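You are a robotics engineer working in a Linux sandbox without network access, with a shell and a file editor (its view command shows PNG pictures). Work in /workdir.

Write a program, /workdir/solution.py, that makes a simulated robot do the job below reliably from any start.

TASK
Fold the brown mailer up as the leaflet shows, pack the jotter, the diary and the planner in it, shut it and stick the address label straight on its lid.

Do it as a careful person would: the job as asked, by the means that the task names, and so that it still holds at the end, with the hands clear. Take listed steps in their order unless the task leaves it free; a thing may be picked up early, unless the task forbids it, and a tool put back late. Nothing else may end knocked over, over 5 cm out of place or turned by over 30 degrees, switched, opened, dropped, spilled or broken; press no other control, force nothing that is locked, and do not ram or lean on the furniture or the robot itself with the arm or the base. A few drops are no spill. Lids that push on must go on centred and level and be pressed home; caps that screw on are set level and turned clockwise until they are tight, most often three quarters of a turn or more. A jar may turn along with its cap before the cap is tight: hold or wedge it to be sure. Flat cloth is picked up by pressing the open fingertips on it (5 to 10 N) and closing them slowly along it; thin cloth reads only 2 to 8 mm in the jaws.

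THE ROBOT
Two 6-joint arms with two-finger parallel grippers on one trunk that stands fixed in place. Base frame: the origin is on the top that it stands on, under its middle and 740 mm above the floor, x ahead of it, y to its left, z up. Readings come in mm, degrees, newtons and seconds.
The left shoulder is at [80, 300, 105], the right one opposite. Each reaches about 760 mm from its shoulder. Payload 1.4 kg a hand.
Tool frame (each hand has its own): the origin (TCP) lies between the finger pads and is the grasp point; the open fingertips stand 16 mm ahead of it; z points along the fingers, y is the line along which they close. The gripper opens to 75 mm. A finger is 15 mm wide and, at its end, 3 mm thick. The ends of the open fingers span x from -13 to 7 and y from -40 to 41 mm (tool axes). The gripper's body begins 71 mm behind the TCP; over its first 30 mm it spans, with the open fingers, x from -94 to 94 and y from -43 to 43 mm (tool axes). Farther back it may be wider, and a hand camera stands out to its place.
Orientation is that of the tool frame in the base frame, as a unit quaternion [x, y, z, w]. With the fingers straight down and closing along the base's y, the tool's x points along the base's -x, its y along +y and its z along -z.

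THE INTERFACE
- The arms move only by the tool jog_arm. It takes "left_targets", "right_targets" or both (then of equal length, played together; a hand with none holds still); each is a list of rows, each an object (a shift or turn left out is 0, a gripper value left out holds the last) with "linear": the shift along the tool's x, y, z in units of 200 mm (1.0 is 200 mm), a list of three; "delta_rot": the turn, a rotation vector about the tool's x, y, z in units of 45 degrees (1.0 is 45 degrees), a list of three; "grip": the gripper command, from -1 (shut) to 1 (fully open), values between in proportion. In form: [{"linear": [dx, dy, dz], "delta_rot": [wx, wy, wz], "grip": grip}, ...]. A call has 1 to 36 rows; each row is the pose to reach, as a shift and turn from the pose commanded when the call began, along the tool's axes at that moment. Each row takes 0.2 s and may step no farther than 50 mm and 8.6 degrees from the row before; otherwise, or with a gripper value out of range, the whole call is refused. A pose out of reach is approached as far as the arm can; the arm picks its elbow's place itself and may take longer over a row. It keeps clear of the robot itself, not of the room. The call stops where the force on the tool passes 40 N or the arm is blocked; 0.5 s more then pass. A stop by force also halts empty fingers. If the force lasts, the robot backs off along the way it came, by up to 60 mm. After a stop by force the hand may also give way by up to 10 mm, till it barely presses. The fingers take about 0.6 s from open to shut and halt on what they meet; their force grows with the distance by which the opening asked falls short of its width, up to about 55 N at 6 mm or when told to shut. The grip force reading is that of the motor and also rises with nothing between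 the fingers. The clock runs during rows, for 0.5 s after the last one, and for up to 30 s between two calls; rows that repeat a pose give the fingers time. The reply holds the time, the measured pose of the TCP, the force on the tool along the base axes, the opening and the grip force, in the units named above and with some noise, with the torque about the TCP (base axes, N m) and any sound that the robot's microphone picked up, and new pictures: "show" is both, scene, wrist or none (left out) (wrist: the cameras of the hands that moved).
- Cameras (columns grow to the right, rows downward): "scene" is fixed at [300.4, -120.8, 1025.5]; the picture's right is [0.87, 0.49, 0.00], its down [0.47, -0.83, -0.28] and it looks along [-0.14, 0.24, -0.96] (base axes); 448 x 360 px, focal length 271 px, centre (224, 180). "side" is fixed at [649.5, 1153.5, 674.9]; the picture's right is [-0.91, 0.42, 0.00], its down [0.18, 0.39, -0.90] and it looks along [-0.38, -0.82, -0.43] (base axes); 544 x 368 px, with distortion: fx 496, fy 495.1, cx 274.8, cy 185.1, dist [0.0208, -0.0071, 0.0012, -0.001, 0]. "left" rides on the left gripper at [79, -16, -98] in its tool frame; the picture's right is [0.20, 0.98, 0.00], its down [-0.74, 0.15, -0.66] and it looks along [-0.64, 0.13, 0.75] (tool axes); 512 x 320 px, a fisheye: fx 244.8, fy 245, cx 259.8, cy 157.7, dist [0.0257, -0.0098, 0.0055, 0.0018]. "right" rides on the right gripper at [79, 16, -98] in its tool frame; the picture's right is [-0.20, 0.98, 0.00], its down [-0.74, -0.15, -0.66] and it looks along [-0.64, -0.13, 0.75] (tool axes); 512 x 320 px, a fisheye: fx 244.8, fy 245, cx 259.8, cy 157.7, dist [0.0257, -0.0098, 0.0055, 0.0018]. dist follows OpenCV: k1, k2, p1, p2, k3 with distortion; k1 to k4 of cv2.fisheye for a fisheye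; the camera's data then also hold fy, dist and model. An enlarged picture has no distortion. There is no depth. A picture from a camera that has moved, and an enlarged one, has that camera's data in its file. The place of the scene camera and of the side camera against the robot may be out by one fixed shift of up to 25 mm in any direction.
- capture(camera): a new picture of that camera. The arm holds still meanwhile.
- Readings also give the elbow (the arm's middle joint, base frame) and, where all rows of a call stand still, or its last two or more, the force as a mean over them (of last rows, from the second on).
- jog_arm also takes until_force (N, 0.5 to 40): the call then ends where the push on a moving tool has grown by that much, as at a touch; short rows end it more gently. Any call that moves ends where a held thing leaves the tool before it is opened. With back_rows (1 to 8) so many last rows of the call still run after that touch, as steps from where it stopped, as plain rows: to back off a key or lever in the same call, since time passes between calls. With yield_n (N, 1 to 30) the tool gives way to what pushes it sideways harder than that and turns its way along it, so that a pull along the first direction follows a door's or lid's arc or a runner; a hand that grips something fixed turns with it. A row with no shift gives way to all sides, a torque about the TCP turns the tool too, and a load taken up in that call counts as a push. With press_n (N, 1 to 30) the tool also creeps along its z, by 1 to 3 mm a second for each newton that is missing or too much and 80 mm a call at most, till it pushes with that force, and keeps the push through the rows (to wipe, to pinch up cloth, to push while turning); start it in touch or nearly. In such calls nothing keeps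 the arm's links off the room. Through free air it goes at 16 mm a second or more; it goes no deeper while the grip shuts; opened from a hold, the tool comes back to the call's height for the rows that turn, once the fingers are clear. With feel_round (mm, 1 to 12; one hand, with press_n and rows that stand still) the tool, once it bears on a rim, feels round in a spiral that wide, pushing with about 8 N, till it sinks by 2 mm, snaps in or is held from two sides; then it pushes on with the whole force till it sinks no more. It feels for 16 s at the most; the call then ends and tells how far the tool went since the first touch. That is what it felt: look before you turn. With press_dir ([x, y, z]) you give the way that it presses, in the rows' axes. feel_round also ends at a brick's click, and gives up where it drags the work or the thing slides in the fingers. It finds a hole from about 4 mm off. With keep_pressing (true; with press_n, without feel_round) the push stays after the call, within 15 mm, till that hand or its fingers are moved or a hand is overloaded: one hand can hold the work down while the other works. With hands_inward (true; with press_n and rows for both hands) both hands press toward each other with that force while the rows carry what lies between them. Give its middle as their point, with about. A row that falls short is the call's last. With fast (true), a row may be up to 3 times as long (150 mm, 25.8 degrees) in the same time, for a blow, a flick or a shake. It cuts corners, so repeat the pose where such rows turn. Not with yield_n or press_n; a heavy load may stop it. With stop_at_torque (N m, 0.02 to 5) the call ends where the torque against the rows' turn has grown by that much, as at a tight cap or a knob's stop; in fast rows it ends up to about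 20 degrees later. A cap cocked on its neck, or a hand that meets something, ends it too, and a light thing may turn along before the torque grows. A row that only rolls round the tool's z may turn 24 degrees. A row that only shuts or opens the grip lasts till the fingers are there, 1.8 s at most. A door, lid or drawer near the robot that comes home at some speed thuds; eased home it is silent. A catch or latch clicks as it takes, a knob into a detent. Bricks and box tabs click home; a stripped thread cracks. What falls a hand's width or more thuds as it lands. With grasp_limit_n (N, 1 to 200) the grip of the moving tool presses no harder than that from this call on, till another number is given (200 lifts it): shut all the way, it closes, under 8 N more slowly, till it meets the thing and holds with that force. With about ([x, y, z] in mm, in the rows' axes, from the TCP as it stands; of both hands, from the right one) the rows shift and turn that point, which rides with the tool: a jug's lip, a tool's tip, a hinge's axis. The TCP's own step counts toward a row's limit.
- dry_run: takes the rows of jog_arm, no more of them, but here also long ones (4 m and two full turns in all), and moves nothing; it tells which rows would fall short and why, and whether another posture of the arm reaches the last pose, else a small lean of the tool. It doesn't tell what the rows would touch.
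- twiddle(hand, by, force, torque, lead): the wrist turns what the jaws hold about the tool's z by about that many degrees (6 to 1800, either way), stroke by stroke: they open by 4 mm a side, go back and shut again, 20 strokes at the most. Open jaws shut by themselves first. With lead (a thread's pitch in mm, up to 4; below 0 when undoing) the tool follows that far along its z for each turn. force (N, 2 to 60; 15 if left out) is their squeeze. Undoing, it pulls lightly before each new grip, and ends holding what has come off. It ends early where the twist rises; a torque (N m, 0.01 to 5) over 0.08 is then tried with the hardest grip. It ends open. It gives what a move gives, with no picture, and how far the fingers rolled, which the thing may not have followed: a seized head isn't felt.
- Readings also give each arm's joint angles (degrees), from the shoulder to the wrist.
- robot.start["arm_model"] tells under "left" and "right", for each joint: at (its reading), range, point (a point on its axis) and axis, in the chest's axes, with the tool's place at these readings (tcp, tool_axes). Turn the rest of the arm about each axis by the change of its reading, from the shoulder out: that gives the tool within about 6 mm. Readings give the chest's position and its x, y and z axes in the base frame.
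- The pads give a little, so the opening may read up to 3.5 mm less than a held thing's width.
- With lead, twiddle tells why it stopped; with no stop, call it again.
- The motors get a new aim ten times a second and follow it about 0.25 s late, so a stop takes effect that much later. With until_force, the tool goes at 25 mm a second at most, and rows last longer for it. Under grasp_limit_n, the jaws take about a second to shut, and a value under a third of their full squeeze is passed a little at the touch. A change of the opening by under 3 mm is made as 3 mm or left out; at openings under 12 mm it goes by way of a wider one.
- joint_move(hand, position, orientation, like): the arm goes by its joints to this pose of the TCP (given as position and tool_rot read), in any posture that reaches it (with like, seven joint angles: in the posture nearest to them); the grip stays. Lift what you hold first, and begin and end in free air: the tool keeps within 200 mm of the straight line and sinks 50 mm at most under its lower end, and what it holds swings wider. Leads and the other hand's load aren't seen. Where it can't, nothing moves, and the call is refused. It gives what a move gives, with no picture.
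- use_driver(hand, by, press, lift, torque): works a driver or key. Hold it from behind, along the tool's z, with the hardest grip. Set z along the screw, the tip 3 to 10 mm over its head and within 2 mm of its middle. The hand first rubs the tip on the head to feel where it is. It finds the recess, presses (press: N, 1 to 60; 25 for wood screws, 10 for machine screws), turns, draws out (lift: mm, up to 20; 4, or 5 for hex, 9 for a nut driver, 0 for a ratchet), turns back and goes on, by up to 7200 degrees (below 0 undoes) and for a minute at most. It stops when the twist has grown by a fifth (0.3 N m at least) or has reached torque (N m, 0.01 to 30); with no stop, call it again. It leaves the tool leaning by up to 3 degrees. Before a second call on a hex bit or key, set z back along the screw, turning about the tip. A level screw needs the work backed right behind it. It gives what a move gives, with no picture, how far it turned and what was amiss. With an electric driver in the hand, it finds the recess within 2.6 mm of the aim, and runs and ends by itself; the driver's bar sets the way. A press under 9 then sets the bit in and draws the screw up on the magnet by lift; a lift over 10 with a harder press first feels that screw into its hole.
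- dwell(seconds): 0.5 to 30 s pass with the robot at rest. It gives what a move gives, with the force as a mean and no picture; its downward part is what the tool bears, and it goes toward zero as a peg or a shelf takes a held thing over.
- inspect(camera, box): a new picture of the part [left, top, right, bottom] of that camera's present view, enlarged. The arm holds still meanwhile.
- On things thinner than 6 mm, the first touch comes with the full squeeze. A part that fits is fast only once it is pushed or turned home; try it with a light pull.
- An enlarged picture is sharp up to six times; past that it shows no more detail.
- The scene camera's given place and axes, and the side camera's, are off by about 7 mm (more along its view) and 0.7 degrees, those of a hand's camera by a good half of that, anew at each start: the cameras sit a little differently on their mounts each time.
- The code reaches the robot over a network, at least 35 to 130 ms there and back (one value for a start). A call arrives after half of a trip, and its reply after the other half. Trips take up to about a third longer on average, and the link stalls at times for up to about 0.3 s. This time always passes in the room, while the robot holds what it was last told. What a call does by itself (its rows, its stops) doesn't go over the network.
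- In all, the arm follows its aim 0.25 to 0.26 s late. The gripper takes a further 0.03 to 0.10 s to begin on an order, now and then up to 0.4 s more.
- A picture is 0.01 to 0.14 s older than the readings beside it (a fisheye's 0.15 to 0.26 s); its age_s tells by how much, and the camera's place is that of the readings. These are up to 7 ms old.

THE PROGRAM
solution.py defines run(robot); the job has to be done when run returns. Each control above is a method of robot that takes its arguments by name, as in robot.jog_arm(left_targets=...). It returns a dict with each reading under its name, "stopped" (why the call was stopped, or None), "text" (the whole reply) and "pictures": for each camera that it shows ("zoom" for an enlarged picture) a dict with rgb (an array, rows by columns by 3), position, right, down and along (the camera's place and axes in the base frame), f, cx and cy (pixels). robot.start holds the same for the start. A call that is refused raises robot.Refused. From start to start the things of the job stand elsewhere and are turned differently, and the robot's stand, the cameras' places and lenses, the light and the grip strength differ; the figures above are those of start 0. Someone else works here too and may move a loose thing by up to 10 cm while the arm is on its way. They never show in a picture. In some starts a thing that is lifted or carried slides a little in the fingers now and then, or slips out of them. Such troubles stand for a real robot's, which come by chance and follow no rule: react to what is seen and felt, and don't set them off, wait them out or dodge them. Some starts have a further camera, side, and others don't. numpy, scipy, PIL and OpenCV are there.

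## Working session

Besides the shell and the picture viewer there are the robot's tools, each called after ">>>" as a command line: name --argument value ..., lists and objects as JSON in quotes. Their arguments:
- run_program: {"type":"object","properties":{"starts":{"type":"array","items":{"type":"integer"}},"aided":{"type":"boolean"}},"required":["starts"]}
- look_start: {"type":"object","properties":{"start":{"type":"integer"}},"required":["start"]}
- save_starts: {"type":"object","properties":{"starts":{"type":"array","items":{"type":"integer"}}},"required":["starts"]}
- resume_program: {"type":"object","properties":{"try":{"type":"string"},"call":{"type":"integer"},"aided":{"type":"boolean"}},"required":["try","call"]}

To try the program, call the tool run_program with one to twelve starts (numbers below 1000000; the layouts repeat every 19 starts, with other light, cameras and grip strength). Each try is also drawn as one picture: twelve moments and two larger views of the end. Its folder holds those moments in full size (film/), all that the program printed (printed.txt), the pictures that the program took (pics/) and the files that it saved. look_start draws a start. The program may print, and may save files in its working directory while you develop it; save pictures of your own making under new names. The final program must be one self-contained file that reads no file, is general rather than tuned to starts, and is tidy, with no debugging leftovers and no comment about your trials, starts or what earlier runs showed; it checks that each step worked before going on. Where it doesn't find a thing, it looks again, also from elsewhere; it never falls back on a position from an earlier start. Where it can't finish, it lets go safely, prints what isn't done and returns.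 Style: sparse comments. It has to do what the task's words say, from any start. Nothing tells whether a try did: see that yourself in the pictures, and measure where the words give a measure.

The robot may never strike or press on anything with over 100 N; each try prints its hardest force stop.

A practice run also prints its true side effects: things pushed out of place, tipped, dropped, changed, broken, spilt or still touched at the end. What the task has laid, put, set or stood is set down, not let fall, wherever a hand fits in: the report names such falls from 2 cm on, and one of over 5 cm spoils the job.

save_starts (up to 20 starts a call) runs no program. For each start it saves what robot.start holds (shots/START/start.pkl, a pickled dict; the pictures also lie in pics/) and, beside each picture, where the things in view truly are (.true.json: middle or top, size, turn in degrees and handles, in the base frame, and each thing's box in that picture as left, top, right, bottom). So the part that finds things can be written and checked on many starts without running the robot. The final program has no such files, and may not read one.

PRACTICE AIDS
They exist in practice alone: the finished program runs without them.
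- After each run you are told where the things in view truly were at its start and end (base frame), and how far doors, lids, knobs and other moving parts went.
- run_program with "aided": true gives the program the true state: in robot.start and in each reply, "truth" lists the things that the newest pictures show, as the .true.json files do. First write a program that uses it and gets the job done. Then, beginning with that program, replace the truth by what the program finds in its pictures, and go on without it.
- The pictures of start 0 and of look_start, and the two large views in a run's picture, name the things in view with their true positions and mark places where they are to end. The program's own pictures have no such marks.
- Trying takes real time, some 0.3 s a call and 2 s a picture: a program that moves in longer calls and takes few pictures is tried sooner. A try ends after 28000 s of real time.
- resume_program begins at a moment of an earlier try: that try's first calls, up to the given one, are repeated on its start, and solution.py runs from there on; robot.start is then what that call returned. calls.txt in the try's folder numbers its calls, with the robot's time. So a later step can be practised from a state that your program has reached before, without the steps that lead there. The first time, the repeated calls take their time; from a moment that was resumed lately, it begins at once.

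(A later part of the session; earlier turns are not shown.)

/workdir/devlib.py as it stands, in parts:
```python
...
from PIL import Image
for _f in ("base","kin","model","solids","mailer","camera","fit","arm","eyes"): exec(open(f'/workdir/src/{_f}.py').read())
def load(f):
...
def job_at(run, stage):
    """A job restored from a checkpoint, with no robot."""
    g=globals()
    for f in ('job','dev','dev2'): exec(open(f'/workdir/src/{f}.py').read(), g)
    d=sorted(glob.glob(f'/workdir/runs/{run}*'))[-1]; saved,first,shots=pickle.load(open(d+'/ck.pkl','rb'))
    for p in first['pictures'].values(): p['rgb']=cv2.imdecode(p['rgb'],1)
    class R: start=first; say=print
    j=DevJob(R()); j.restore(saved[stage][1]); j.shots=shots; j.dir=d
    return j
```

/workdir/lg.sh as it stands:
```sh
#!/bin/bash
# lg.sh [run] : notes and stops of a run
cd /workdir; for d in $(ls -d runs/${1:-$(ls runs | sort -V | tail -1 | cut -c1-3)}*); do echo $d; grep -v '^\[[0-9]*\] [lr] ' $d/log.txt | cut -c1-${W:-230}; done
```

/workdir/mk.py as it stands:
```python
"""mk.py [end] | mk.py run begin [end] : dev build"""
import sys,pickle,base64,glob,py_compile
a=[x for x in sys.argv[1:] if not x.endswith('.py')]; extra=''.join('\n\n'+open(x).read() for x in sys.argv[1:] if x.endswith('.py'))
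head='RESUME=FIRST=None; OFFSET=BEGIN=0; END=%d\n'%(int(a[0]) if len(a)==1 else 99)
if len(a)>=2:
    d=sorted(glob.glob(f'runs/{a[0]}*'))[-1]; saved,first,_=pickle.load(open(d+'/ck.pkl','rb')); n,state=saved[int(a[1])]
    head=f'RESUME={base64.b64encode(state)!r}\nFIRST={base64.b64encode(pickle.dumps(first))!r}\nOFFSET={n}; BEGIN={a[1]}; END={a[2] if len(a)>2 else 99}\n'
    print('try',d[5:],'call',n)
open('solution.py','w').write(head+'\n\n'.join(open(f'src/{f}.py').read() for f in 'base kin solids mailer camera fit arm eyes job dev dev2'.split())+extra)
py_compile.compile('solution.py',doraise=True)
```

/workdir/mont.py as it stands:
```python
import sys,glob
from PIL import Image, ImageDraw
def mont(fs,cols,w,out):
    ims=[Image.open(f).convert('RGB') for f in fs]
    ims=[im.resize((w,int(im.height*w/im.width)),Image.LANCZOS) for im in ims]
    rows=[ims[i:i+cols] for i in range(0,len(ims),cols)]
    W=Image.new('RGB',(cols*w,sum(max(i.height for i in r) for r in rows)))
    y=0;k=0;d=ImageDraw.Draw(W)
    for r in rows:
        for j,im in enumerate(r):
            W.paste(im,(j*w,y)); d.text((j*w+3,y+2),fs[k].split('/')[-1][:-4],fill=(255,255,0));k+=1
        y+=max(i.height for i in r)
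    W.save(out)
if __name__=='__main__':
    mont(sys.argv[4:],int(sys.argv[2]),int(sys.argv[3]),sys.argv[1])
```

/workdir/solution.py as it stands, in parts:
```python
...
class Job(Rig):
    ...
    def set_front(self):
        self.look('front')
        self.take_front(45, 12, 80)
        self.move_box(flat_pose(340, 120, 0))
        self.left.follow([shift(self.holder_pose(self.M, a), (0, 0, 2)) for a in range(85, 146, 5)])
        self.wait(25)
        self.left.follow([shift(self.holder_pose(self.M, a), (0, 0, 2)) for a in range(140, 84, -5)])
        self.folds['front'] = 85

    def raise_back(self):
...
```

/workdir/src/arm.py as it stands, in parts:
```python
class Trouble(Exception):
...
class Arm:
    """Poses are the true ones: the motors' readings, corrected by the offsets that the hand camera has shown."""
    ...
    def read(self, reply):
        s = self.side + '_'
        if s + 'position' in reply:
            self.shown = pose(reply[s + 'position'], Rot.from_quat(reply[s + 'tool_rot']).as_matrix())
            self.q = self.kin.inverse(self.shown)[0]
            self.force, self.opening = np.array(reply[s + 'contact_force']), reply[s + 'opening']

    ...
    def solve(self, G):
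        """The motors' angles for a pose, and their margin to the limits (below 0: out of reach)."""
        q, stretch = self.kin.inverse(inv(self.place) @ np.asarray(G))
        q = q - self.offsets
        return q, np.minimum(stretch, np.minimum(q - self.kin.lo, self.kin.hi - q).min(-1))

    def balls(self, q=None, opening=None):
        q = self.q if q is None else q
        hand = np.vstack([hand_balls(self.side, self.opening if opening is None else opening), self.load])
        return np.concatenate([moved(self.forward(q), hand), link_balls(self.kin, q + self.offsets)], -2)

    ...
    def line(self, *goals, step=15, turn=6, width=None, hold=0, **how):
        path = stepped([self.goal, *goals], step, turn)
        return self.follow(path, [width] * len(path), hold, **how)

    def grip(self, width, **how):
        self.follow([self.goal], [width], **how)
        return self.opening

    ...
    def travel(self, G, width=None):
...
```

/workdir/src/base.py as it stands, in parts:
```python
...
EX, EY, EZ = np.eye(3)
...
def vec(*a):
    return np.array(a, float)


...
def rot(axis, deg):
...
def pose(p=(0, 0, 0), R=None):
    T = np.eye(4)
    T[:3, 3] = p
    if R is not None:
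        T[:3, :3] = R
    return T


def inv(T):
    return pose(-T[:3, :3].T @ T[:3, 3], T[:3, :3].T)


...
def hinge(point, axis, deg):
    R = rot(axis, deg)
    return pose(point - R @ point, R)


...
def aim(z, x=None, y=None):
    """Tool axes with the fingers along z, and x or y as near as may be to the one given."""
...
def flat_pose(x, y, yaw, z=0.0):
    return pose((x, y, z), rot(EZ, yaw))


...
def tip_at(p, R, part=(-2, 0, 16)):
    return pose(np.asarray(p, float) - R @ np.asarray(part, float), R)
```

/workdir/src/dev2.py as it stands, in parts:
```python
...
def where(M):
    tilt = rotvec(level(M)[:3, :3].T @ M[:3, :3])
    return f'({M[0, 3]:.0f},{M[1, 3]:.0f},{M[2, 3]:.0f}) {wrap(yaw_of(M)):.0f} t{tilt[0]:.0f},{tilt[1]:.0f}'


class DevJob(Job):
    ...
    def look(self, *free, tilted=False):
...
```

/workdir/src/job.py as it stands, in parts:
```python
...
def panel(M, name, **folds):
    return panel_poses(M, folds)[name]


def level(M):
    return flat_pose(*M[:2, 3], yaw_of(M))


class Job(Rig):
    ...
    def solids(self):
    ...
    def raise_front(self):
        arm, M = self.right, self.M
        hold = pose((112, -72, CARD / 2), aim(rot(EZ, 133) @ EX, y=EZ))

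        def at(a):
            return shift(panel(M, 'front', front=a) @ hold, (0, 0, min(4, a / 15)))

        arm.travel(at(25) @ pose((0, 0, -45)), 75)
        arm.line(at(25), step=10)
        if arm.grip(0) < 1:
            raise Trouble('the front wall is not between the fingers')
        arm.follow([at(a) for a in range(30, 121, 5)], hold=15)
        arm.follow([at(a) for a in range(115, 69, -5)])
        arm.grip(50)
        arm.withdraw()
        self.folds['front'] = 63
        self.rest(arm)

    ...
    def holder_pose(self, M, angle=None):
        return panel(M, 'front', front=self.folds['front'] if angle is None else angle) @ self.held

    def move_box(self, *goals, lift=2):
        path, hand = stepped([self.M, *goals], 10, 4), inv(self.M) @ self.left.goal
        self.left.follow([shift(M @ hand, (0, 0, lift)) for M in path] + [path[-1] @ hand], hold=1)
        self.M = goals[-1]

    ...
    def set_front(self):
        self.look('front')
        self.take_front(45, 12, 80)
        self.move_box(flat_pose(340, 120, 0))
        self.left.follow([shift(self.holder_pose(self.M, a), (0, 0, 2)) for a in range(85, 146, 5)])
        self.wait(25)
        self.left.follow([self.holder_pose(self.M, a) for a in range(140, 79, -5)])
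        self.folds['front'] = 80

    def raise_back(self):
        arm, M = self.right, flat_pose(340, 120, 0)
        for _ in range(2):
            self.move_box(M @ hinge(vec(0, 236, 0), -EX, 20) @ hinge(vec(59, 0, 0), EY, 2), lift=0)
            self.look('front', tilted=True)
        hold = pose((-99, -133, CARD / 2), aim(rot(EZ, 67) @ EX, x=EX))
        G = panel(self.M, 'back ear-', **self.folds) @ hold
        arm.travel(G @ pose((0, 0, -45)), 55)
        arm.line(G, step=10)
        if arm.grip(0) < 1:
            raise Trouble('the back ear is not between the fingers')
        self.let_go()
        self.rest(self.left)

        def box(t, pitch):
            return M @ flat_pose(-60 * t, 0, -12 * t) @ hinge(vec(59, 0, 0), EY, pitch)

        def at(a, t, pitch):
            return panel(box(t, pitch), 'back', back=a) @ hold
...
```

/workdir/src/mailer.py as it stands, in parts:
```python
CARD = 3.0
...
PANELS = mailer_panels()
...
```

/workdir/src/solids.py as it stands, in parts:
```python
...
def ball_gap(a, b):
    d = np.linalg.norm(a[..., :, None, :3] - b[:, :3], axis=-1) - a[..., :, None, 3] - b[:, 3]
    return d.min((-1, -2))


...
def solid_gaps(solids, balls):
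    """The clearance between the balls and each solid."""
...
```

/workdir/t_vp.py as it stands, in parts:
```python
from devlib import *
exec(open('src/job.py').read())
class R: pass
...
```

```bash
cd /workdir && cat >> devlib.py <<'E'
def why(j, arm, G, opening=None, skip=()):
    """margin, and the nearest things"""
    q,m=arm.solve(G); b=arm.balls(q,opening); S=j.solids()
    names=['table','pole','rear','tall','low','feeder']+list(j.books)+list(PANELS)
    g=dict(zip(names,solid_gaps(S,b))); g['own']=ball_gap(b[:-15],j.columns[arm.side]); g['other']=ball_gap(b,arm.other.balls())
    return round(float(m)), [(k,round(float(v))) for k,v in sorted(g.items(),key=lambda t:t[1]) if k not in skip][:4]
E
python3 - <<'E'
from devlib import *
j=job_at('031',5); s=j.shots[-1]; arm=j.right; j.folds=s['folds']
j.left.q=j.left.solve(pose((411,194,107),j.left.goal[:3,:3]))[0]
M0=s['M']
for d in ((0,0,0),(0,20,0),(0,40,0),(-25,40,0),(0,20,-8),(0,20,8)):
  j.M=pose(M0[:3,3]+(d[0],d[1],0),rot(EZ,d[2])@M0[:3,:3])
  for az in (67,78):
    hold = pose((-99, -133, CARD / 2), aim(rot(EZ, az) @ EX, x=EX))
    G=j.M@hold
    print(d,az,[why(j,arm,G@pose((0,0,-k)),55) for k in (0,45)])
E
```

```text
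(0, 0, 0) 67 [(6, [('wing-', 11), ('inner-', 16), ('back ear-', 18), ('back', 32)]), (1, [('tall', -16), ('back ear-', 25), ('rear', 25), ('wing-', 46)])]
(0, 0, 0) 78 [(7, [('inner-', 5), ('back ear-', 18), ('wing-', 28), ('back', 32)]), (5, [('rear', -16), ('tall', -5), ('back ear-', 26), ('inner-', 45)])]
(0, 20, 0) 67 [(9, [('wing-', 11), ('inner-', 16), ('back ear-', 18), ('back', 32)]), (3, [('tall', 6), ('back ear-', 25), ('rear', 45), ('wing-', 46)])]
(0, 20, 0) 78 [(10, [('inner-', 5), ('back ear-', 18), ('wing-', 28), ('back', 32)]), (6, [('tall', 7), ('rear', 11), ('back ear-', 26), ('inner-', 45)])]
(0, 40, 0) 67 [(13, [('wing-', 11), ('inner-', 16), ('back ear-', 18), ('back', 32)]), (6, [('back ear-', 25), ('tall', 25), ('wing-', 46), ('outer-', 54)])]
(0, 40, 0) 78 [(14, [('inner-', 5), ('back ear-', 18), ('wing-', 28), ('back', 32)]), (9, [('tall', 21), ('back ear-', 26), ('rear', 33), ('inner-', 45)])]
(-25, 40, 0) 67 [(11, [('wing-', 11), ('inner-', 16), ('back ear-', 18), ('back', 32)]), (6, [('tall', 17), ('back ear-', 25), ('pole', 37), ('wing-', 46)])]
(-25, 40, 0) 78 [(12, [('inner-', 5), ('back ear-', 18), ('wing-', 28), ('back', 32)]), (7, [('tall', 6), ('back ear-', 26), ('rear', 38), ('inner-', 45)])]
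(0, 20, -8) 67 [(13, [('wing-', 11), ('inner-', 16), ('back ear-', 18), ('back', 32)]), (8, [('back ear-', 25), ('tall', 27), ('pole', 33), ('wing-', 46)])]
(0, 20, -8) 78 [(12, [('inner-', 5), ('back ear-', 18), ('wing-', 28), ('back', 32)]), (7, [('tall', 6), ('back ear-', 26), ('inner-', 45), ('outer-', 48)])]
(0, 20, 8) 67 [(8, [('wing-', 11), ('inner-', 16), ('back ear-', 18), ('back', 32)]), (4, [('rear', 6), ('tall', 14), ('back ear-', 25), ('wing-', 46)])]
(0, 20, 8) 78 [(9, [('inner-', 5), ('back ear-', 18), ('wing-', 28), ('back', 32)]), (4, [('rear', 1), ('back ear-', 26), ('tall', 32), ('inner-', 45)])]
```

```bash
cd /workdir && python3 - <<'E'
from devlib import *
j=job_at('031',5); s=j.shots[-1]; arm=j.right; j.folds=s['folds']; f0=dict(j.folds)
rel=inv(level(s['M']))@s['M']
hold = pose((-99, -133, CARD / 2), aim(rot(EZ, 67) @ EX, x=EX))
for (x,y,yaw),(dx,dy,dyaw) in (((340,120,0),(-60,0,-12)),((340,138,-6),(-60,-18,-6)),((335,140,-8),(-60,-20,-4)),((335,140,-8),(-60,-10,-10))):
  M=flat_pose(x,y,yaw); j.folds=dict(f0)
  j.M=M@flat_pose(0,13,0)@rel
  Mh=M@hinge(vec(0,236,0),-EX,20)
  print((x,y,yaw),'left',j.left.solve(j.holder_pose(Mh,85))[1].round(),[why(j,arm,j.M@hold@pose((0,0,-k)),55,('other',)) for k in (0,40)])
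  out=[]
  for a,t,p in [(0,0,34)]+[(a,min(1,a/70),np.interp(a,(0,90),(34,23))) for a in (30,60,90,120,145)]+[(80,1,9)]:
    j.M=M@flat_pose(dx*t,dy*t,dyaw*t)@hinge(vec(59,0,0),EY,p); j.folds={'front':80,'back':a}
    w=why(j,arm,panel(j.M,'back',back=a)@hold,3,('other','back ear-')); out.append((a,w[0],*w[1][0]))
  print('   ',out)
E
```

```text
Traceback (most recent call last):
  File "<stdin>", line 3, in <module>
NameError: name 'level' is not defined. Did you mean: 'eval'?
```

```bash
cd /workdir && python3 - <<'E'
s=open('devlib.py').read()
s=s.replace('"fit","arm","eyes"):','"fit","arm","eyes","job","dev","dev2"):').replace("""    g=globals()
    for f in ('job','dev','dev2'): exec(open(f'/workdir/src/{f}.py').read(), g)
""","")
open('devlib.py','w').write(s)
E
cat > /tmp/a.py <<'E'
from devlib import *
j=job_at('031',5); s=j.shots[-1]; arm=j.right; j.folds=s['folds']; f0=dict(j.folds)
rel=inv(level(s['M']))@s['M']
hold = pose((-99, -133, CARD / 2), aim(rot(EZ, 67) @ EX, x=EX))
for (x,y,yaw),(dx,dy,dyaw) in (((340,120,0),(-60,0,-12)),((340,138,-6),(-60,-18,-6)),((335,140,-8),(-60,-20,-4)),((335,140,-8),(-60,-10,-10))):
  M=flat_pose(x,y,yaw); j.folds=dict(f0)
  j.M=M@flat_pose(0,13,0)@rel
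  Mh=M@hinge(vec(0,236,0),-EX,20)
  print((x,y,yaw),'left',j.left.solve(j.holder_pose(Mh,85))[1].round(),[why(j,arm,j.M@hold@pose((0,0,-k)),55,('other',)) for k in (0,40)])
  out=[]
  for a,t,p in [(0,0,34)]+[(a,min(1,a/70),np.interp(a,(0,90),(34,23))) for a in (30,60,90,120,145)]+[(80,1,9)]:
    j.M=M@flat_pose(dx*t,dy*t,dyaw*t)@hinge(vec(59,0,0),EY,p); j.folds={'front':80,'back':a}
    w=why(j,arm,panel(j.M,'back',back=a)@hold,3,('other','back ear-')); out.append((a,w[0],*w[1][0]))
  print('   ',out)
E
PYTHONPATH=. python3 /tmp/a.py
```

```text
Traceback (most recent call last):
  File "/tmp/a.py", line 1, in <module>
    from devlib import *
  File "/workdir/devlib.py", line 3, in <module>
    for _f in ("base","kin","model","solids","mailer","camera","fit","arm","eyes","job","dev","dev2"): exec(open(f'/workdir/src/{_f}.py').read())
                                                                                                       ~~~~^^^^^^^^^^^^^^^^^^^^^^^^^^^^^^^^^^^^^^
  File "<string>", line 3, in <module>
ModuleNotFoundError: No module named 'cv2'
```

```bash
cd /workdir && python3 - < /tmp/a.py
```

```text
(340, 120, 0) left 13.0 [(6, [('wing-', 11), ('inner-', 16), ('back ear-', 18), ('back', 32)]), (2, [('tall', -8), ('back ear-', 23), ('rear', 33), ('wing-', 44)])]
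    [(0, 6, 'wing-', 2), (30, 15, 'wing-', 2), (60, 19, 'wing-', 2), (90, 21, 'wing-', 2), (120, 24, 'wing-', 2), (145, 13, 'inner-', -1), (80, 12, 'wing-', 2)]
(340, 138, -6) left 7.0 [(12, [('wing-', 11), ('inner-', 16), ('back ear-', 18), ('back', 32)]), (7, [('back ear-', 23), ('tall', 26), ('pole', 42), ('wing-', 44)])]
    [(0, 9, 'wing-', 2), (30, 16, 'wing-', 2), (60, 20, 'wing-', 2), (90, 22, 'wing-', 2), (120, 24, 'wing-', 2), (145, 12, 'inner-', -1), (80, 13, 'wing-', 2)]
(335, 140, -8) left 6.0 [(14, [('wing-', 11), ('inner-', 16), ('back ear-', 18), ('back', 32)]), (9, [('back ear-', 23), ('pole', 29), ('tall', 34), ('wing-', 44)])]
    [(0, 9, 'wing-', 2), (30, 16, 'wing-', 2), (60, 19, 'wing-', 2), (90, 21, 'wing-', 2), (120, 23, 'wing-', 2), (145, 10, 'inner-', -1), (80, 12, 'wing-', 2)]
(335, 140, -8) left 6.0 [(14, [('wing-', 11), ('inner-', 16), ('back ear-', 18), ('back', 32)]), (9, [('back ear-', 23), ('pole', 29), ('tall', 34), ('wing-', 44)])]
    [(0, 9, 'wing-', 2), (30, 17, 'wing-', 2), (60, 20, 'wing-', 2), (90, 19, 'wing-', 2), (120, 18, 'wing-', 2), (145, 1, 'inner-', -1), (80, 14, 'wing-', 2)]
```

```bash
cd /workdir && python3 - <<'E'
s=open('src/job.py').read()
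s=s.replace("self.move_box(flat_pose(340, 120, 0))","self.move_box(flat_pose(340, 138, -6))")
s=s.replace("""range(140, 79, -5)])
        self.folds['front'] = 80
""","""range(140, 84, -5)])
        self.folds['front'] = 85
""")
s=s.replace("""        arm, M = self.right, flat_pose(340, 120, 0)
        for _ in range(2):
            self.move_box(M @ hinge(vec(0, 236, 0), -EX, 20) @ hinge(vec(59, 0, 0), EY, 2), lift=0)
            self.look('front', tilted=True)
""","""        arm, M = self.right, self.M
        self.move_box(M @ hinge(vec(0, 236, 0), -EX, 20), lift=0)
        self.M, self.folds['front'] = self.M @ hinge(vec(59, 0, 0), EY, -6), 79
        self.look('front', tilted=True)
""")
s=s.replace("flat_pose(-60 * t, 0, -12 * t)","flat_pose(-60 * t, -18 * t, -6 * t)")
s=s.replace("""        arm.travel(G @ pose((0, 0, -45)), 55)
        arm.line(G, step=10)
        if arm.grip(0) < 1:
            raise Trouble('the back ear""","""        arm.travel(G @ pose((0, 0, -40)), 55)
        arm.line(G, step=10)
        if arm.grip(0) < 1:
            raise Trouble('the back ear""")
open('src/job.py','w').write(s)
E
python3 mk.py 030 4 7
```

```text
try 030_start1 call 114
```

>>> resume_program --try "030_start1" --call 114 --aided true

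```text
start 1: the program ran to its end; ended at 404 s after 38 calls; force stops 0; side effects: order front is still touched; order flap is still touched; picture: runs/032_start1/film.png
truly, at the start (base frame, mm): brown mailer middle [240.0, 153.0, 2.0], turned 84.0 degrees; jotter middle [303.0, -129.0, 8.0], turned 105.0 degrees; brown mailer inside top [236.0, 154.0, 3.0], turned 84.0 degrees; diary middle [193.0, -196.0, 8.0], turned 93.0 degrees; planner middle [83.0, -112.0, 8.0], turned 106.0 degrees; address label middle [217.0, 475.0, 75.0], turned 107.0 degrees; brown mailer right front ear middle [341.0, 265.0, 2.0], turned to -0.0 degrees (shut 90.0, open 0.0); spare roller middle [258.0, -350.0, 17.0], turned 90.0 degrees; brown mailer right wall top middle [256.0, 319.0, 2.0], turned to 0.0 degrees (shut 90.0, open 0.0); brown mailer right outer wall middle [253.0, 284.0, 2.0], turned to -0.0 degrees (shut 90.0, open 0.0); brown mailer right inner wall middle [259.0, 354.0, 2.0], turned to 0.0 degrees (shut 90.0, open 0.0); brown mailer front wall middle [331.0, 144.0, 2.0], turned to 0.0 degrees (shut 90.0, open 0.0); brown mailer right back ear middle [162.0, 283.0, 2.0], turned to 0.0 degrees (shut 90.0, open 0.0); nylon spacer middle [198.0, -500.0, 122.0], turned 90.0 degrees; rubber roller middle [198.0, -500.0, 145.0], turned 90.0 degrees; worn roller middle [198.0, -500.0, 99.0], turned 90.0 degrees
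truly, at the end (base frame, mm): brown mailer middle [270.0, 119.0, 2.0], turned 71.0 degrees; jotter middle [336.0, -486.0, 8.0], turned 90.0 degrees; brown mailer inside top [266.0, 121.0, 3.0], turned 71.0 degrees; diary middle [338.0, -403.0, 8.0], turned 90.0 degrees; planner middle [338.0, -316.0, 8.0], turned 89.0 degrees; address label middle [217.0, 475.0, 75.0], turned 107.0 degrees; brown mailer right front ear middle [366.0, 214.0, 33.0], turned to -0.7 degrees (shut 90.0, open 0.0); brown mailer front wall middle [326.0, 100.0, 34.0], turned to 88.9 degrees (shut 90.0, open 0.0); brown mailer right outer wall middle [313.0, 243.0, 2.0], turned to 0.2 degrees (shut 90.0, open 0.0); brown mailer right wall top middle [325.0, 277.0, 2.0], turned to 0.8 degrees (shut 90.0, open 0.0); brown mailer right back ear middle [247.0, 256.0, 32.0], turned to -1.2 degrees (shut 90.0, open 0.0); brown mailer right inner wall middle [337.0, 310.0, 3.0], turned to 0.9 degrees (shut 90.0, open 0.0); brown mailer back wall middle [207.0, 141.0, 33.0], turned to 76.5 degrees (shut 90.0, open 0.0); brown mailer right lid wing middle [198.0, 262.0, 106.0], turned to 1.1 degrees (shut 90.0, open 0.0); brown mailer left front ear middle [286.0, -15.0, 33.0], turned to -1.0 degrees (shut 90.0, open 0.0); brown mailer lid middle [161.0, 157.0, 105.0], turned to -31.7 degrees (shut 90.0, open 0.0)
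truly, parts that move: brown mailer right front ear turns from 90 (shut) to 0 (open) degrees: -0 at the start, -11.6 to -0 on the way, -0.7 at the end; brown mailer right wall top turns from 90 (shut) to 0 (open) degrees: 0 at the start, 0 to 4.3 on the way, 0.8 at the end; brown mailer right outer wall turns from 90 (shut) to 0 (open) degrees: -0 at the start, -0 to 2.2 on the way, 0.2 at the end; brown mailer right inner wall turns from 90 (shut) to 0 (open) degrees: 0 at the start, 0 to 3.7 on the way, 0.9 at the end; brown mailer front wall turns from 90 (shut) to 0 (open) degrees: 0 at the start, 0 to 141.9 on the way, 88.9 at the end; brown mailer right back ear turns from 90 (shut) to 0 (open) degrees: 0 at the start, -1.2 to 1.4 on the way, -1.2 at the end; brown mailer left front ear turns from 90 (shut) to 0 (open) degrees: -1.4 at the start, -11.6 to -1 on the way, -1 at the end; brown mailer right lid wing turns from 90 (shut) to 0 (open) degrees: 0.1 at the start, 0.1 to 1.1 on the way, 1.1 at the end
```

```bash
cd /workdir && sed -n '/stage 5/,$p' runs/032*/log.txt | cut -c1-200
```

```text
[123] #### stage 5 raise_back
[124] l 307.0 [413, 206, 107] e [2, 3, -2] 1 F [3, 0, 1] o 2.2 
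[125] # look 126 was (342,150,75) -6 t-20,-6 is (342,150,70) -6 t-20,-6 i+=4 t+=4 o+=2 f=79
[126] r 308.0 [498, -270, 193] e [-2, 0, 3] 0 F [-2, 0, -3] o 55.2 
[127] r 319.3 [205, 12, 239] e [-8, 14, 122] 24 F [1, 2, 0] o 55.2 
[128] r 321.9 [215, -2, 116] e [3, 0, -1] 0 F [0, 0, 0] o 55.2 
[129] r 322.9 [212, -1, 117] e [0, 1, 0] 0 F [1, 0, 2] o 55.2 
[130] r 324.6 [231, 33, 105] e [0, 1, -1] 1 F [-3, -3, 3] o 55.2 
[131] r 325.7 [232, 33, 105] e [1, 1, -1] 1 F [0, 1, 1] o 2.2 
[132] l 326.9 [411, 204, 107] e [1, 1, -2] 0 F [-2, 0, 0] o 50.4 
[133] l 328.3 [419, 232, 155] e [1, 0, 0] 0 F [0, -1, -1] o 50.4 
[134] l 333.8 [471, 541, 190] e [1, 1, 0] 0 F [2, 2, 3] o 50.4 
[135] r 336.8 [255, 13, 88] e [-1, 0, -2] 2 F [-1, 2, 1] o 2.2 
[136] r 343.3 [242, 0, 63] e [1, 2, 7] 4 F [-1, -3, 9] o 2.4 
[137] # look 138 was (283,125,23) -12 t0,23 is (282,129,35) -10 t4,25 f=79 b=138 be-=-2 l=-27
[139] r 377.3 [192, 10, 59] e [-2, 1, -1] 1 F [1, 0, 1] o 2.2 
[140] r 378.3 [194, 10, 60] e [0, 1, 0] 1 F [1, 2, 1] o 40.1 
[141] r 379.6 [183, -35, 80] e [-1, 1, 0] 1 F [1, 2, 0] o 40.1 
[142] r 387.5 [501, -268, 189] e [1, 2, -1] 0 F [-3, 0, -2] o 40.1 
[142] #### stage 6 hold_for[-1]
[143] # look 144 was (278,126,0) -12 t0,0 is (278,126,-0) -11 t0,0 
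[144] l 388.5 [471, 541, 190] e [1, 1, 0] 0 F [1, 1, 0] o 60.5 
[145] l 394.9 [365, 197, 100] e [0, 0, 1] 0 F [-1, 0, 1] o 60.5 
[146] l 396.7 [358, 184, 48] e [0, 0, 2] 0 F [0, 0, 2] o 60.5 
[147] l 397.8 [357, 184, 48] e [-1, 1, 2] 0 F [0, 1, 2] o 2.2 
[148] l 399.8 [352, 177, 47] e [1, -4, 1] 8 F [0, -3, 4] o 3.1 
[149] l 400.8 [351, 177, 47] e [1, -4, 1] 3 F [-2, -2, 5] o 5.3 
[150] l 401.8 [352, 178, 47] e [1, -3, 1] 1 F [-1, -8, 5] o 6.0 
[151] l 402.7 [351, 178, 47] e [0, -2, 1] 1 F [1, -7, 10] o 6.2 
[152] l 403.5 [351, 178, 47] e [0, -3, 2] 1 F [1, -8, 14] o 6.2 
```

```bash
cd /workdir && ls runs/032*/film | head -20; python3 mont.py v/a.png 3 520 $(ls runs/032*/pics/*zoom.png | tail -3) $(ls runs/032*/film/*.png | tail -3)
```

```text
00_257s.png
01_271s.png
02_271s.png
03_301s.png
04_319s.png
05_319s.png
06_337s.png
07_337s.png
08_374s.png
09_395s.png
10_395s.png
11_404s.png
```

View /workdir/v/a.png

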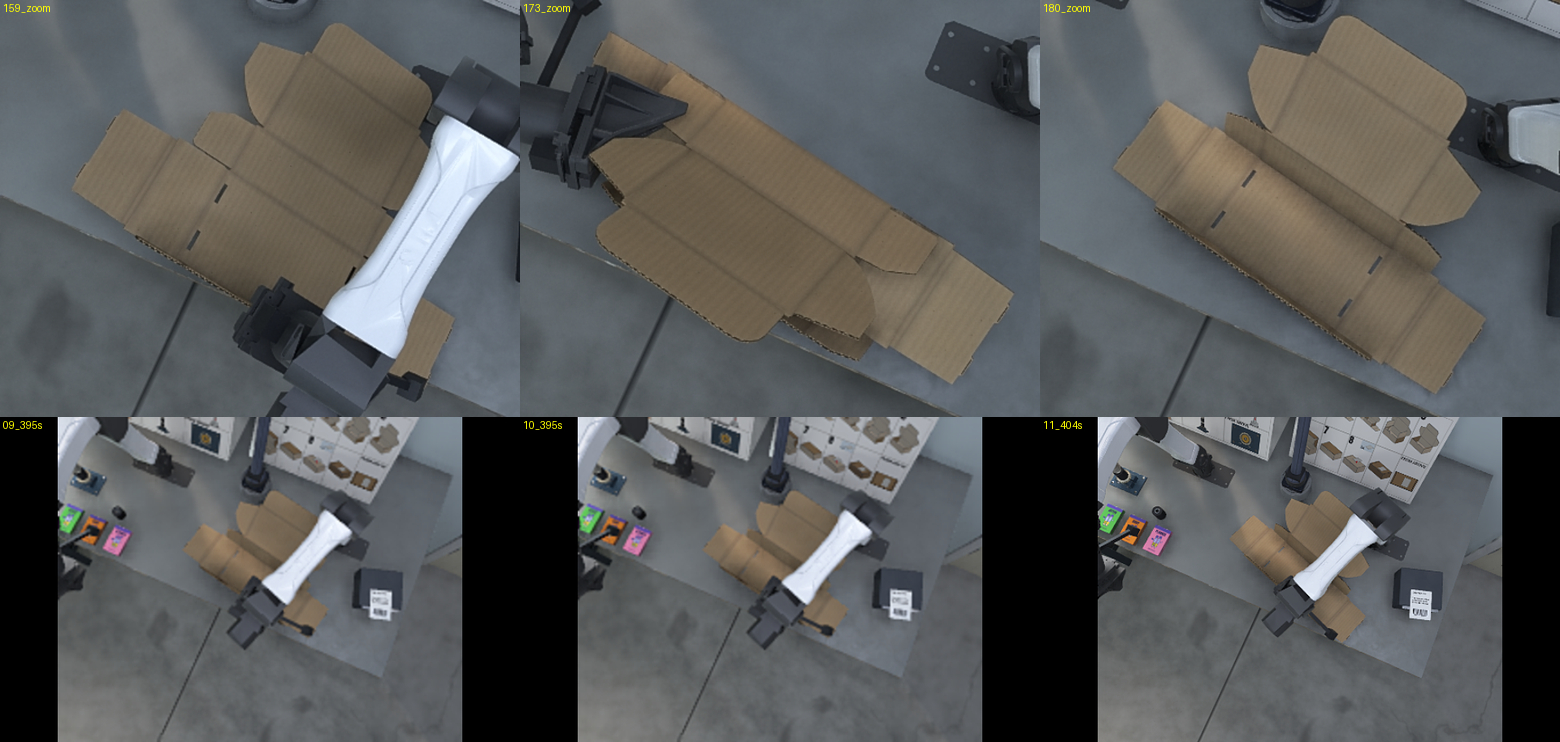

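```bash
cd /workdir && cat > exp/s2.py <<'E'
_follow = Arm.follow
def follow(self, path, widths=None, hold=0, **how):
    if self.side == 'right' and self.opening < 5 and len(path) > 6 and self.rig.stage.startswith('raise_back'):
        for i in range(0, len(path), 4):
            ok = _follow(self, path[i:i + 4], None, 0, **how)
            self.rig.look()
        return ok
    return _follow(self, path, widths, hold, **how)
Arm.follow = follow
E
python3 mk.py 032 5 6 exp/s2.py
```

```text
try 032_start1 call 123
```

>>> resume_program --try "032_start1" --call 123 --aided true

```text
start 1: the program ran to its end; ended at 395 s after 46 calls; force stops 0; side effects: none; picture: runs/033_start1/film.png
truly, at the start (base frame, mm): brown mailer middle [240.0, 153.0, 2.0], turned 84.0 degrees; jotter middle [303.0, -129.0, 8.0], turned 105.0 degrees; brown mailer inside top [236.0, 154.0, 3.0], turned 84.0 degrees; diary middle [193.0, -196.0, 8.0], turned 93.0 degrees; planner middle [83.0, -112.0, 8.0], turned 106.0 degrees; address label middle [217.0, 475.0, 75.0], turned 107.0 degrees; brown mailer right front ear middle [341.0, 265.0, 2.0], turned to -0.0 degrees (shut 90.0, open 0.0); spare roller middle [258.0, -350.0, 17.0], turned 90.0 degrees; brown mailer right wall top middle [256.0, 319.0, 2.0], turned to 0.0 degrees (shut 90.0, open 0.0); brown mailer right outer wall middle [253.0, 284.0, 2.0], turned to -0.0 degrees (shut 90.0, open 0.0); brown mailer right inner wall middle [259.0, 354.0, 2.0], turned to 0.0 degrees (shut 90.0, open 0.0); brown mailer front wall middle [331.0, 144.0, 2.0], turned to 0.0 degrees (shut 90.0, open 0.0); brown mailer right back ear middle [162.0, 283.0, 2.0], turned to 0.0 degrees (shut 90.0, open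 0.0); nylon spacer middle [198.0, -500.0, 122.0], turned 90.0 degrees; rubber roller middle [198.0, -500.0, 145.0], turned 90.0 degrees; worn roller middle [198.0, -500.0, 99.0], turned 90.0 degrees
truly, at the end (base frame, mm): brown mailer middle [277.0, 117.0, 2.0], turned 78.0 degrees; jotter middle [336.0, -486.0, 8.0], turned 90.0 degrees; brown mailer inside top [273.0, 118.0, 3.0], turned 78.0 degrees; diary middle [338.0, -403.0, 8.0], turned 90.0 degrees; planner middle [338.0, -316.0, 8.0], turned 89.0 degrees; address label middle [217.0, 475.0, 75.0], turned 107.0 degrees; spare roller middle [258.0, -350.0, 17.0], turned 90.0 degrees; brown mailer right inner wall middle [318.0, 315.0, 3.0], turned to 0.9 degrees (shut 90.0, open 0.0); label feeder middle [176.0, 462.0, 38.0], turned 107.0 degrees; brown mailer right wall top middle [311.0, 281.0, 2.0], turned to 0.7 degrees (shut 90.0, open 0.0); brown mailer left front ear middle [316.0, -15.0, 32.0], turned to -1.0 degrees (shut 90.0, open 0.0); brown mailer right front ear middle [365.0, 223.0, 32.0], turned to -0.7 degrees (shut 90.0, open 0.0); brown mailer left inner wall middle [235.0, -81.0, 2.0], turned to 0.0 degrees (shut 90.0, open 0.0); brown mailer right outer wall middle [303.0, 246.0, 2.0], turned to 0.3 degrees (shut 90.0, open 0.0); worn roller middle [198.0, -500.0, 99.0], turned 90.0 degrees; brown mailer left wall top middle [243.0, -46.0, 2.0], turned to 0.1 degrees (shut 90.0, open 0.0)
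truly, parts that move: brown mailer right front ear turns from 90 (shut) to 0 (open) degrees: -0 at the start, -11.6 to -0 on the way, -0.7 at the end; brown mailer right wall top turns from 90 (shut) to 0 (open) degrees: 0 at the start, 0 to 4.5 on the way, 0.7 at the end; brown mailer right outer wall turns from 90 (shut) to 0 (open) degrees: -0 at the start, -0 to 2.2 on the way, 0.3 at the end; brown mailer right inner wall turns from 90 (shut) to 0 (open) degrees: 0 at the start, 0 to 3.7 on the way, 0.9 at the end; brown mailer front wall turns from 90 (shut) to 0 (open) degrees: 0 at the start, 0 to 141.9 on the way, 78.6 at the end; brown mailer right back ear turns from 90 (shut) to 0 (open) degrees: 0 at the start, 0 to 1.3 on the way, 1.3 at the end; brown mailer left front ear turns from 90 (shut) to 0 (open) degrees: -1.4 at the start, -11.6 to -1 on the way, -1 at the end; brown mailer right lid wing turns from 90 (shut) to 0 (open) degrees: 0.1 at the start, 0.1 to 0.1 on the way, 0.1 at the end
```

```bash
cd /workdir && ./lg.sh | sed 's/was.*is //'; python3 mont.py v/a.png 4 400 $(ls runs/033*/pics/*zoom.png | tail -16 | head -8)
```

```text
runs/033_start1
[123] #### stage 5 raise_back
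[125] # look 126 (342,150,70) -6 t-20,-6 i+=4 t+=4 o+=2 f=79
[136] # look 137 (345,143,49) -4 t-15,5 f=79 l=-12
[138] # look 139 (348,138,38) -3 t-10,15 f=79 b=4 l=-30 tk=-2
[140] # look 141 (351,135,28) -4 t-5,27 f=79 b=4 be-=-3 l=-49 tk=-3
[142] # look 143 (337,134,34) -8 t-1,36 f=79 b=12 l=-30
[144] # look 145 (315,137,35) -6 t-0,36 f=79 b=29 be-=-3 l=-30
[146] # look 147 (292,137,32) -5 t1,31 f=79 b=52 be-=-6 l=-30
[148] # look 149 (276,136,28) -4 t2,24 f=79 b=77 o-=2 be-=-7 l=-30
[150] # look 151 (282,129,25) -10 t1,22 f=79 b=98 o-=2 l=-29
[152] # look 153 (282,129,25) -11 t1,23 f=79 b=118 l=-28
[154] # look 155 (281,128,27) -11 t1,23 f=79 b=136 l=-27
[156] # look 157 (282,128,31) -11 t2,25 f=79 b=138 l=-27
[157] # look 158 (282,128,31) -11 t2,25 f=79 b=138 l=-27
[160] # look 161 (278,127,23) -11 t-0,22 f=79 b=125 l=-27
[162] # look 163 (279,126,20) -11 t-0,20 f=79 b=106 l=-27
[164] # look 165 (276,126,9) -11 t-1,7 f=79 b=89 l=-27
[166] # look 167 (275,125,6) -10 t-1,4 f=79 b=85 l=-27
```

```bash
cd /workdir && python3 - <<'E'
s=open('src/job.py').read()
s=s.replace("self.move_box(flat_pose(340, 138, -6))","self.move_box(flat_pose(352, 138, 0))")
s=s.replace("flat_pose(-60 * t, -18 * t, -6 * t)","flat_pose(-72 * t, -18 * t, -12 * t)")
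open('src/job.py','w').write(s)
E
python3 mk.py 030 4 10
```

```text
try 030_start1 call 114
```

>>> resume_program --try "030_start1" --call 114 --aided true

```text
start 1: the program ran to its end; ended at 450 s after 58 calls; force stops 0; side effects: order front is still touched; order flap is still touched; picture: runs/034_start1/film.png
truly, at the start (base frame, mm): brown mailer middle [240.0, 153.0, 2.0], turned 84.0 degrees; jotter middle [303.0, -129.0, 8.0], turned 105.0 degrees; brown mailer inside top [236.0, 154.0, 3.0], turned 84.0 degrees; diary middle [193.0, -196.0, 8.0], turned 93.0 degrees; planner middle [83.0, -112.0, 8.0], turned 106.0 degrees; address label middle [217.0, 475.0, 75.0], turned 107.0 degrees; brown mailer right front ear middle [341.0, 265.0, 2.0], turned to -0.0 degrees (shut 90.0, open 0.0); spare roller middle [258.0, -350.0, 17.0], turned 90.0 degrees; brown mailer right wall top middle [256.0, 319.0, 2.0], turned to 0.0 degrees (shut 90.0, open 0.0); brown mailer right outer wall middle [253.0, 284.0, 2.0], turned to -0.0 degrees (shut 90.0, open 0.0); brown mailer right inner wall middle [259.0, 354.0, 2.0], turned to 0.0 degrees (shut 90.0, open 0.0); brown mailer front wall middle [331.0, 144.0, 2.0], turned to 0.0 degrees (shut 90.0, open 0.0); brown mailer right back ear middle [162.0, 283.0, 2.0], turned to 0.0 degrees (shut 90.0, open 0.0); nylon spacer middle [198.0, -500.0, 122.0], turned 90.0 degrees; rubber roller middle [198.0, -500.0, 145.0], turned 90.0 degrees; worn roller middle [198.0, -500.0, 99.0], turned 90.0 degrees
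truly, at the end (base frame, mm): brown mailer middle [265.0, 145.0, 36.0], turned 60.0 degrees; jotter middle [336.0, -486.0, 8.0], turned 90.0 degrees; brown mailer inside top [261.0, 147.0, 37.0], turned 60.0 degrees; diary middle [338.0, -403.0, 8.0], turned 90.0 degrees; planner middle [338.0, -316.0, 8.0], turned 89.0 degrees; address label middle [217.0, 475.0, 75.0], turned 107.0 degrees; brown mailer right front ear middle [381.0, 223.0, 54.0], turned to -0.5 degrees (shut 90.0, open 0.0); brown mailer front wall middle [321.0, 120.0, 76.0], turned to 77.6 degrees (shut 90.0, open 0.0); brown mailer left inner wall middle [164.0, -27.0, 70.0], turned to 0.1 degrees (shut 90.0, open 0.0); brown mailer right outer wall middle [330.0, 257.0, 15.0], turned to 2.2 degrees (shut 90.0, open 0.0); brown mailer left wall top middle [182.0, 3.0, 64.0], turned to 0.2 degrees (shut 90.0, open 0.0); brown mailer right wall top middle [347.0, 288.0, 10.0], turned to 3.6 degrees (shut 90.0, open 0.0); brown mailer right back ear middle [268.0, 285.0, 36.0], turned to -1.4 degrees (shut 90.0, open 0.0); brown mailer right inner wall middle [364.0, 319.0, 9.0], turned to 3.2 degrees (shut 90.0, open 0.0); brown mailer left outer wall middle [200.0, 34.0, 58.0], turned to -0.5 degrees (shut 90.0, open 0.0); brown mailer back wall middle [209.0, 182.0, 59.0], turned to 82.4 degrees (shut 90.0, open 0.0)
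truly, parts that move: brown mailer right front ear turns from 90 (shut) to 0 (open) degrees: -0 at the start, -11.8 to -0 on the way, -0.5 at the end; brown mailer right wall top turns from 90 (shut) to 0 (open) degrees: 0 at the start, 0 to 4.3 on the way, 3.6 at the end; brown mailer right outer wall turns from 90 (shut) to 0 (open) degrees: -0 at the start, -0 to 2.2 on the way, 2.2 at the end; brown mailer right inner wall turns from 90 (shut) to 0 (open) degrees: 0 at the start, 0 to 3.7 on the way, 3.2 at the end; brown mailer front wall turns from 90 (shut) to 0 (open) degrees: 0 at the start, 0 to 142 on the way, 77.6 at the end; brown mailer right back ear turns from 90 (shut) to 0 (open) degrees: 0 at the start, -1.4 to 1.2 on the way, -1.4 at the end; brown mailer left front ear turns from 90 (shut) to 0 (open) degrees: -1.4 at the start, -11.8 to 137.2 on the way, 79 at the end; brown mailer right lid wing turns from 90 (shut) to 0 (open) degrees: 0.1 at the start, 0.1 to 1.2 on the way, 1.2 at the end
EXC
```

```bash
cd /workdir && ./lg.sh | sed 's/was.*is //'; sed -n '/stage 7/,$p' runs/034*/log.txt | grep '\] [lr] ' | cut -c1-200
```

```text
runs/034_start1
[114] #### stage 4 set_front
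[115] # look 116 (345,167,1) -20 t-0,-0 
[123] #### stage 5 raise_back
[125] # look 126 (352,150,69) 1 t-20,-5 i+=4 t+=4 o+=2 f=80
[137] # look 138 (282,123,35) -11 t4,25 f=80 b=138 be-=-2 l=-12
[143] #### stage 6 hold_for[-1]
[144] # look 145 (279,122,-0) -11 t0,0 
[150] #### stage 7 fold_ear[-1, 'back']
[151] # look 152 (258,151,0) -29 t-0,0 f=85 b=76 l=-12
[160] # look 161 (258,153,0) -31 t-0,-1 f=85 be-=75
[160] #### stage 8 fold_ear[-1, 'front']
[161] # look 162 (258,153,0) -31 t-0,-1 f=85 be-=75
[170] # look 171 (257,153,0) -31 t-0,-0 fe-=79 f=85 be-=75
[170] #### stage 9 roll_side[-1]
[172] ! 449.9 [133, -96, 69] e [5, -1, 3] 8 F [-3, 0, -2] o 0.0 {'right hand out of re': "row 23 (row 23: the arm would meet the robot's body; short by 2.0 mm and 3.0 degrees)"}
[172] # Traceback (most recent call last):
  File "solution.py", line 1269, in run
    step(*args)
    ~~~~^^^^^^^
  File "solution.py", line 1067, in roll_side
    arm.travel(at(170, 60, 58, 0), 0)
    ~~~~~~~~~~^^^^^^^^^^^^^^^^^^^^^^^
  File "solution.py", line 641, in travel
    raise Trouble(f'the {self.side} arm was stopped on its way')
<run_path>.Trouble: the right arm was stopped on its way

[152] r 400.6 [500, -269, 188] e [0, 1, -2] 1 F [-5, -1, -3] o 70.1 
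[153] r 408.2 [133, 22, 81] e [2, 2, 2] 0 F [2, 1, 3] o 70.1 
[154] r 409.2 [131, 19, 79] e [0, -1, -1] 0 F [0, 1, 0] o 70.1 
[155] r 410.9 [145, 65, 52] e [-1, 0, 0] 0 F [0, 0, 2] o 70.1 
[156] r 415.9 [195, 88, 48] e [0, -2, 0] 1 F [0, -3, -2] o 38.6 
[158] r 422.4 [180, 41, 54] e [0, 1, 0] 0 F [0, 2, -1] o 59.5 
[159] r 423.9 [161, -12, 94] e [0, 1, -1] 1 F [1, 2, 1] o 59.5 
[162] r 425.3 [161, -13, 93] e [1, 0, -2] 0 F [0, 0, 0] o 0.0 
[163] r 427.0 [227, -37, 84] e [-2, 1, 2] 0 F [0, -2, -1] o 0.0 
[164] r 428.0 [230, -38, 83] e [1, 0, 0] 0 F [-2, -1, 0] o 0.0 
[165] r 429.7 [255, -11, 44] e [0, -2, 1] 1 F [-2, -3, 0] o 0.0 
[166] r 434.7 [243, 67, 44] e [-2, -2, -3] 1 F [-2, -2, 0] o 0.0 
[168] r 441.2 [218, 14, 48] e [1, -2, 1] 0 F [1, 4, 0] o 0.0 
[169] r 442.8 [185, -23, 95] e [1, -2, -1] 0 F [0, 0, -3] o 0.0 
[171] l 444.6 [358, 191, 77] e [1, 0, 0] 1 F [-4, 1, -1] o 2.2 
```

```bash
cd /workdir && python3 - <<'E'
from devlib import *
j=job_at('034',9); arm=j.right; s=-1
M=level(j.M); print(where(M))
j.M=M @ hinge(vec(0, -s * (236 if s < 0 else 100), 0), s * EX, 11)
def at(u, z, lean, width, az=0, x=6):
    R = rot(EZ,az)@rot(EX, -s * lean) @ rot(EY, 30) @ aim(-EZ, x=EX)
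    return M @ tip_at((x, s * (98 + u), z), R, (-2, -s * np.sign(R[1, 1]) * width / 2, 16))
for az in (0,15,30):
    print(az,[why(j,arm,at(u,z,58,0,az),0,('other',)) for u,z in ((170,60),(165,36),(130,34),(100,34))])
print(at(100,34,58,0)[:3,2], arm.kin.foot)
E
```

```text
(257,153,0) -31 t0,0
0 [(0, [('tall', -132), ('rear', -33), ('own', -6), ('low', 23)]), (-4, [('tall', -138), ('rear', -32), ('own', -14), ('low', -1)]), (-4, [('tall', -45), ('rear', -13), ('low', -2), ('own', 19)]), (-1, [('tall', 3), ('inner-', 7), ('low', 14), ('rear', 21)])]
15 [(-9, [('rear', -72), ('tall', -16), ('own', 16), ('low', 23)]), (-6, [('rear', -61), ('tall', -11), ('low', -1), ('own', 11)]), (4, [('rear', -12), ('low', 14), ('tall', 15), ('inner-', 24)]), (7, [('inner-', 0), ('rear', 27), ('table', 28), ('tall', 36)])]
30 [(-55, [('rear', 23), ('low', 23), ('own', 37), ('inner-', 43)]), (-52, [('low', 1), ('table', 30), ('own', 42), ('rear', 43)]), (-38, [('inner-', 16), ('low', 17), ('table', 28), ('tall', 58)]), (-30, [('inner-', -4), ('table', 28), ('low', 32), ('top-', 43)])]
[-0.1  0.9 -0.5] [  60.1 -300.     0. ]
```

```bash
cd /workdir && python3 - <<'E'
from devlib import *
j=job_at('034',9); arm=j.right
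for s,M in ((-1,flat_pose(260,150,-30)),(-1,flat_pose(275,160,-27)),(1,flat_pose(275,150,170))):
  print(s,where(M))
  j.M=M @ hinge(vec(0, -s * (236 if s < 0 else 100), 0), s * EX, 11)
  def at(u, z, lean, width, az=0, x=6):
    R = rot(EZ,-s*az)@rot(EX, -s * lean) @ rot(EY, 30) @ aim(-EZ, x=EX)
    return M @ tip_at((x, s * (98 + u), z), R, (-2, -s * np.sign(R[1, 1]) * width / 2, 16))
  for az,lean in ((0,58),(8,58),(0,50),(8,50)):
    print(az,lean,[(w[0],*w[1][:2]) for w in [why(j,arm,at(u,z,lean,0,az,x),0,('other',)) for u,z,x in ((108,50,100),(105,30,85),(102,30,45),(100,32,6))]])
E
```

```text
-1 (260,150,0) -30 t0,0
0 58 [(-9, ('rear', 7), ('low', 13)), (-1, ('low', -6), ('rear', 14)), (2, ('low', -6), ('rear', -2)), (-1, ('tall', 6), ('inner-', 6))]
8 58 [(-31, ('low', 13), ('inner-', 39)), (-22, ('low', -6), ('table', 24)), (0, ('low', 2), ('inner-', 16)), (3, ('inner-', 2), ('rear', 16))]
0 50 [(-8, ('rear', 15), ('low', 22)), (0, ('low', 2), ('inner-', 18)), (10, ('low', 3), ('rear', 4)), (7, ('inner-', 1), ('tall', 8))]
8 50 [(-26, ('low', 22), ('inner-', 38)), (-18, ('low', 2), ('inner-', 24)), (0, ('inner-', 7), ('low', 10)), (11, ('inner-', -1), ('rear', 20))]
-1 (275,160,0) -27 t0,0
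0 58 [(-17, ('low', 14), ('inner-', 31)), (-9, ('low', -6), ('table', 24)), (7, ('low', 1), ('inner-', 13)), (4, ('inner-', 6), ('low', 19))]
8 58 [(-38, ('low', 14), ('inner-', 39)), (-31, ('low', -3), ('table', 24)), (-11, ('low', 13), ('inner-', 16)), (7, ('inner-', 2), ('table', 26))]
0 50 [(-15, ('low', 22), ('inner-', 31)), (-9, ('low', 2), ('inner-', 18)), (7, ('inner-', 6), ('low', 9)), (12, ('inner-', 1), ('low', 25))]
8 50 [(-33, ('low', 22), ('inner-', 38)), (-26, ('low', 5), ('inner-', 24)), (-10, ('inner-', 7), ('low', 20)), (6, ('inner-', -1), ('table', 27))]
1 (275,150,0) 170 t0,0
0 58 [(2, ('tall', -35), ('pole', -11)), (-3, ('tall', -24), ('pole', -6)), (-4, ('tall', -7), ('inner+', -1)), (-2, ('inner+', -6), ('low', 15))]
8 58 [(-2, ('pole', -28), ('tall', -12)), (1, ('pole', -25), ('tall', -3)), (-2, ('tall', -3), ('inner+', 0)), (-1, ('inner+', -9), ('low', 15))]
0 50 [(10, ('tall', -24), ('pole', -17)), (5, ('tall', -16), ('pole', -12)), (4, ('inner+', -8), ('tall', -6)), (6, ('inner+', -10), ('tall', 17))]
8 50 [(-2, ('pole', -35), ('tall', -3)), (5, ('pole', -30), ('tall', 2)), (6, ('inner+', -7), ('tall', 0)), (7, ('inner+', -11), ('tall', 14))]
```

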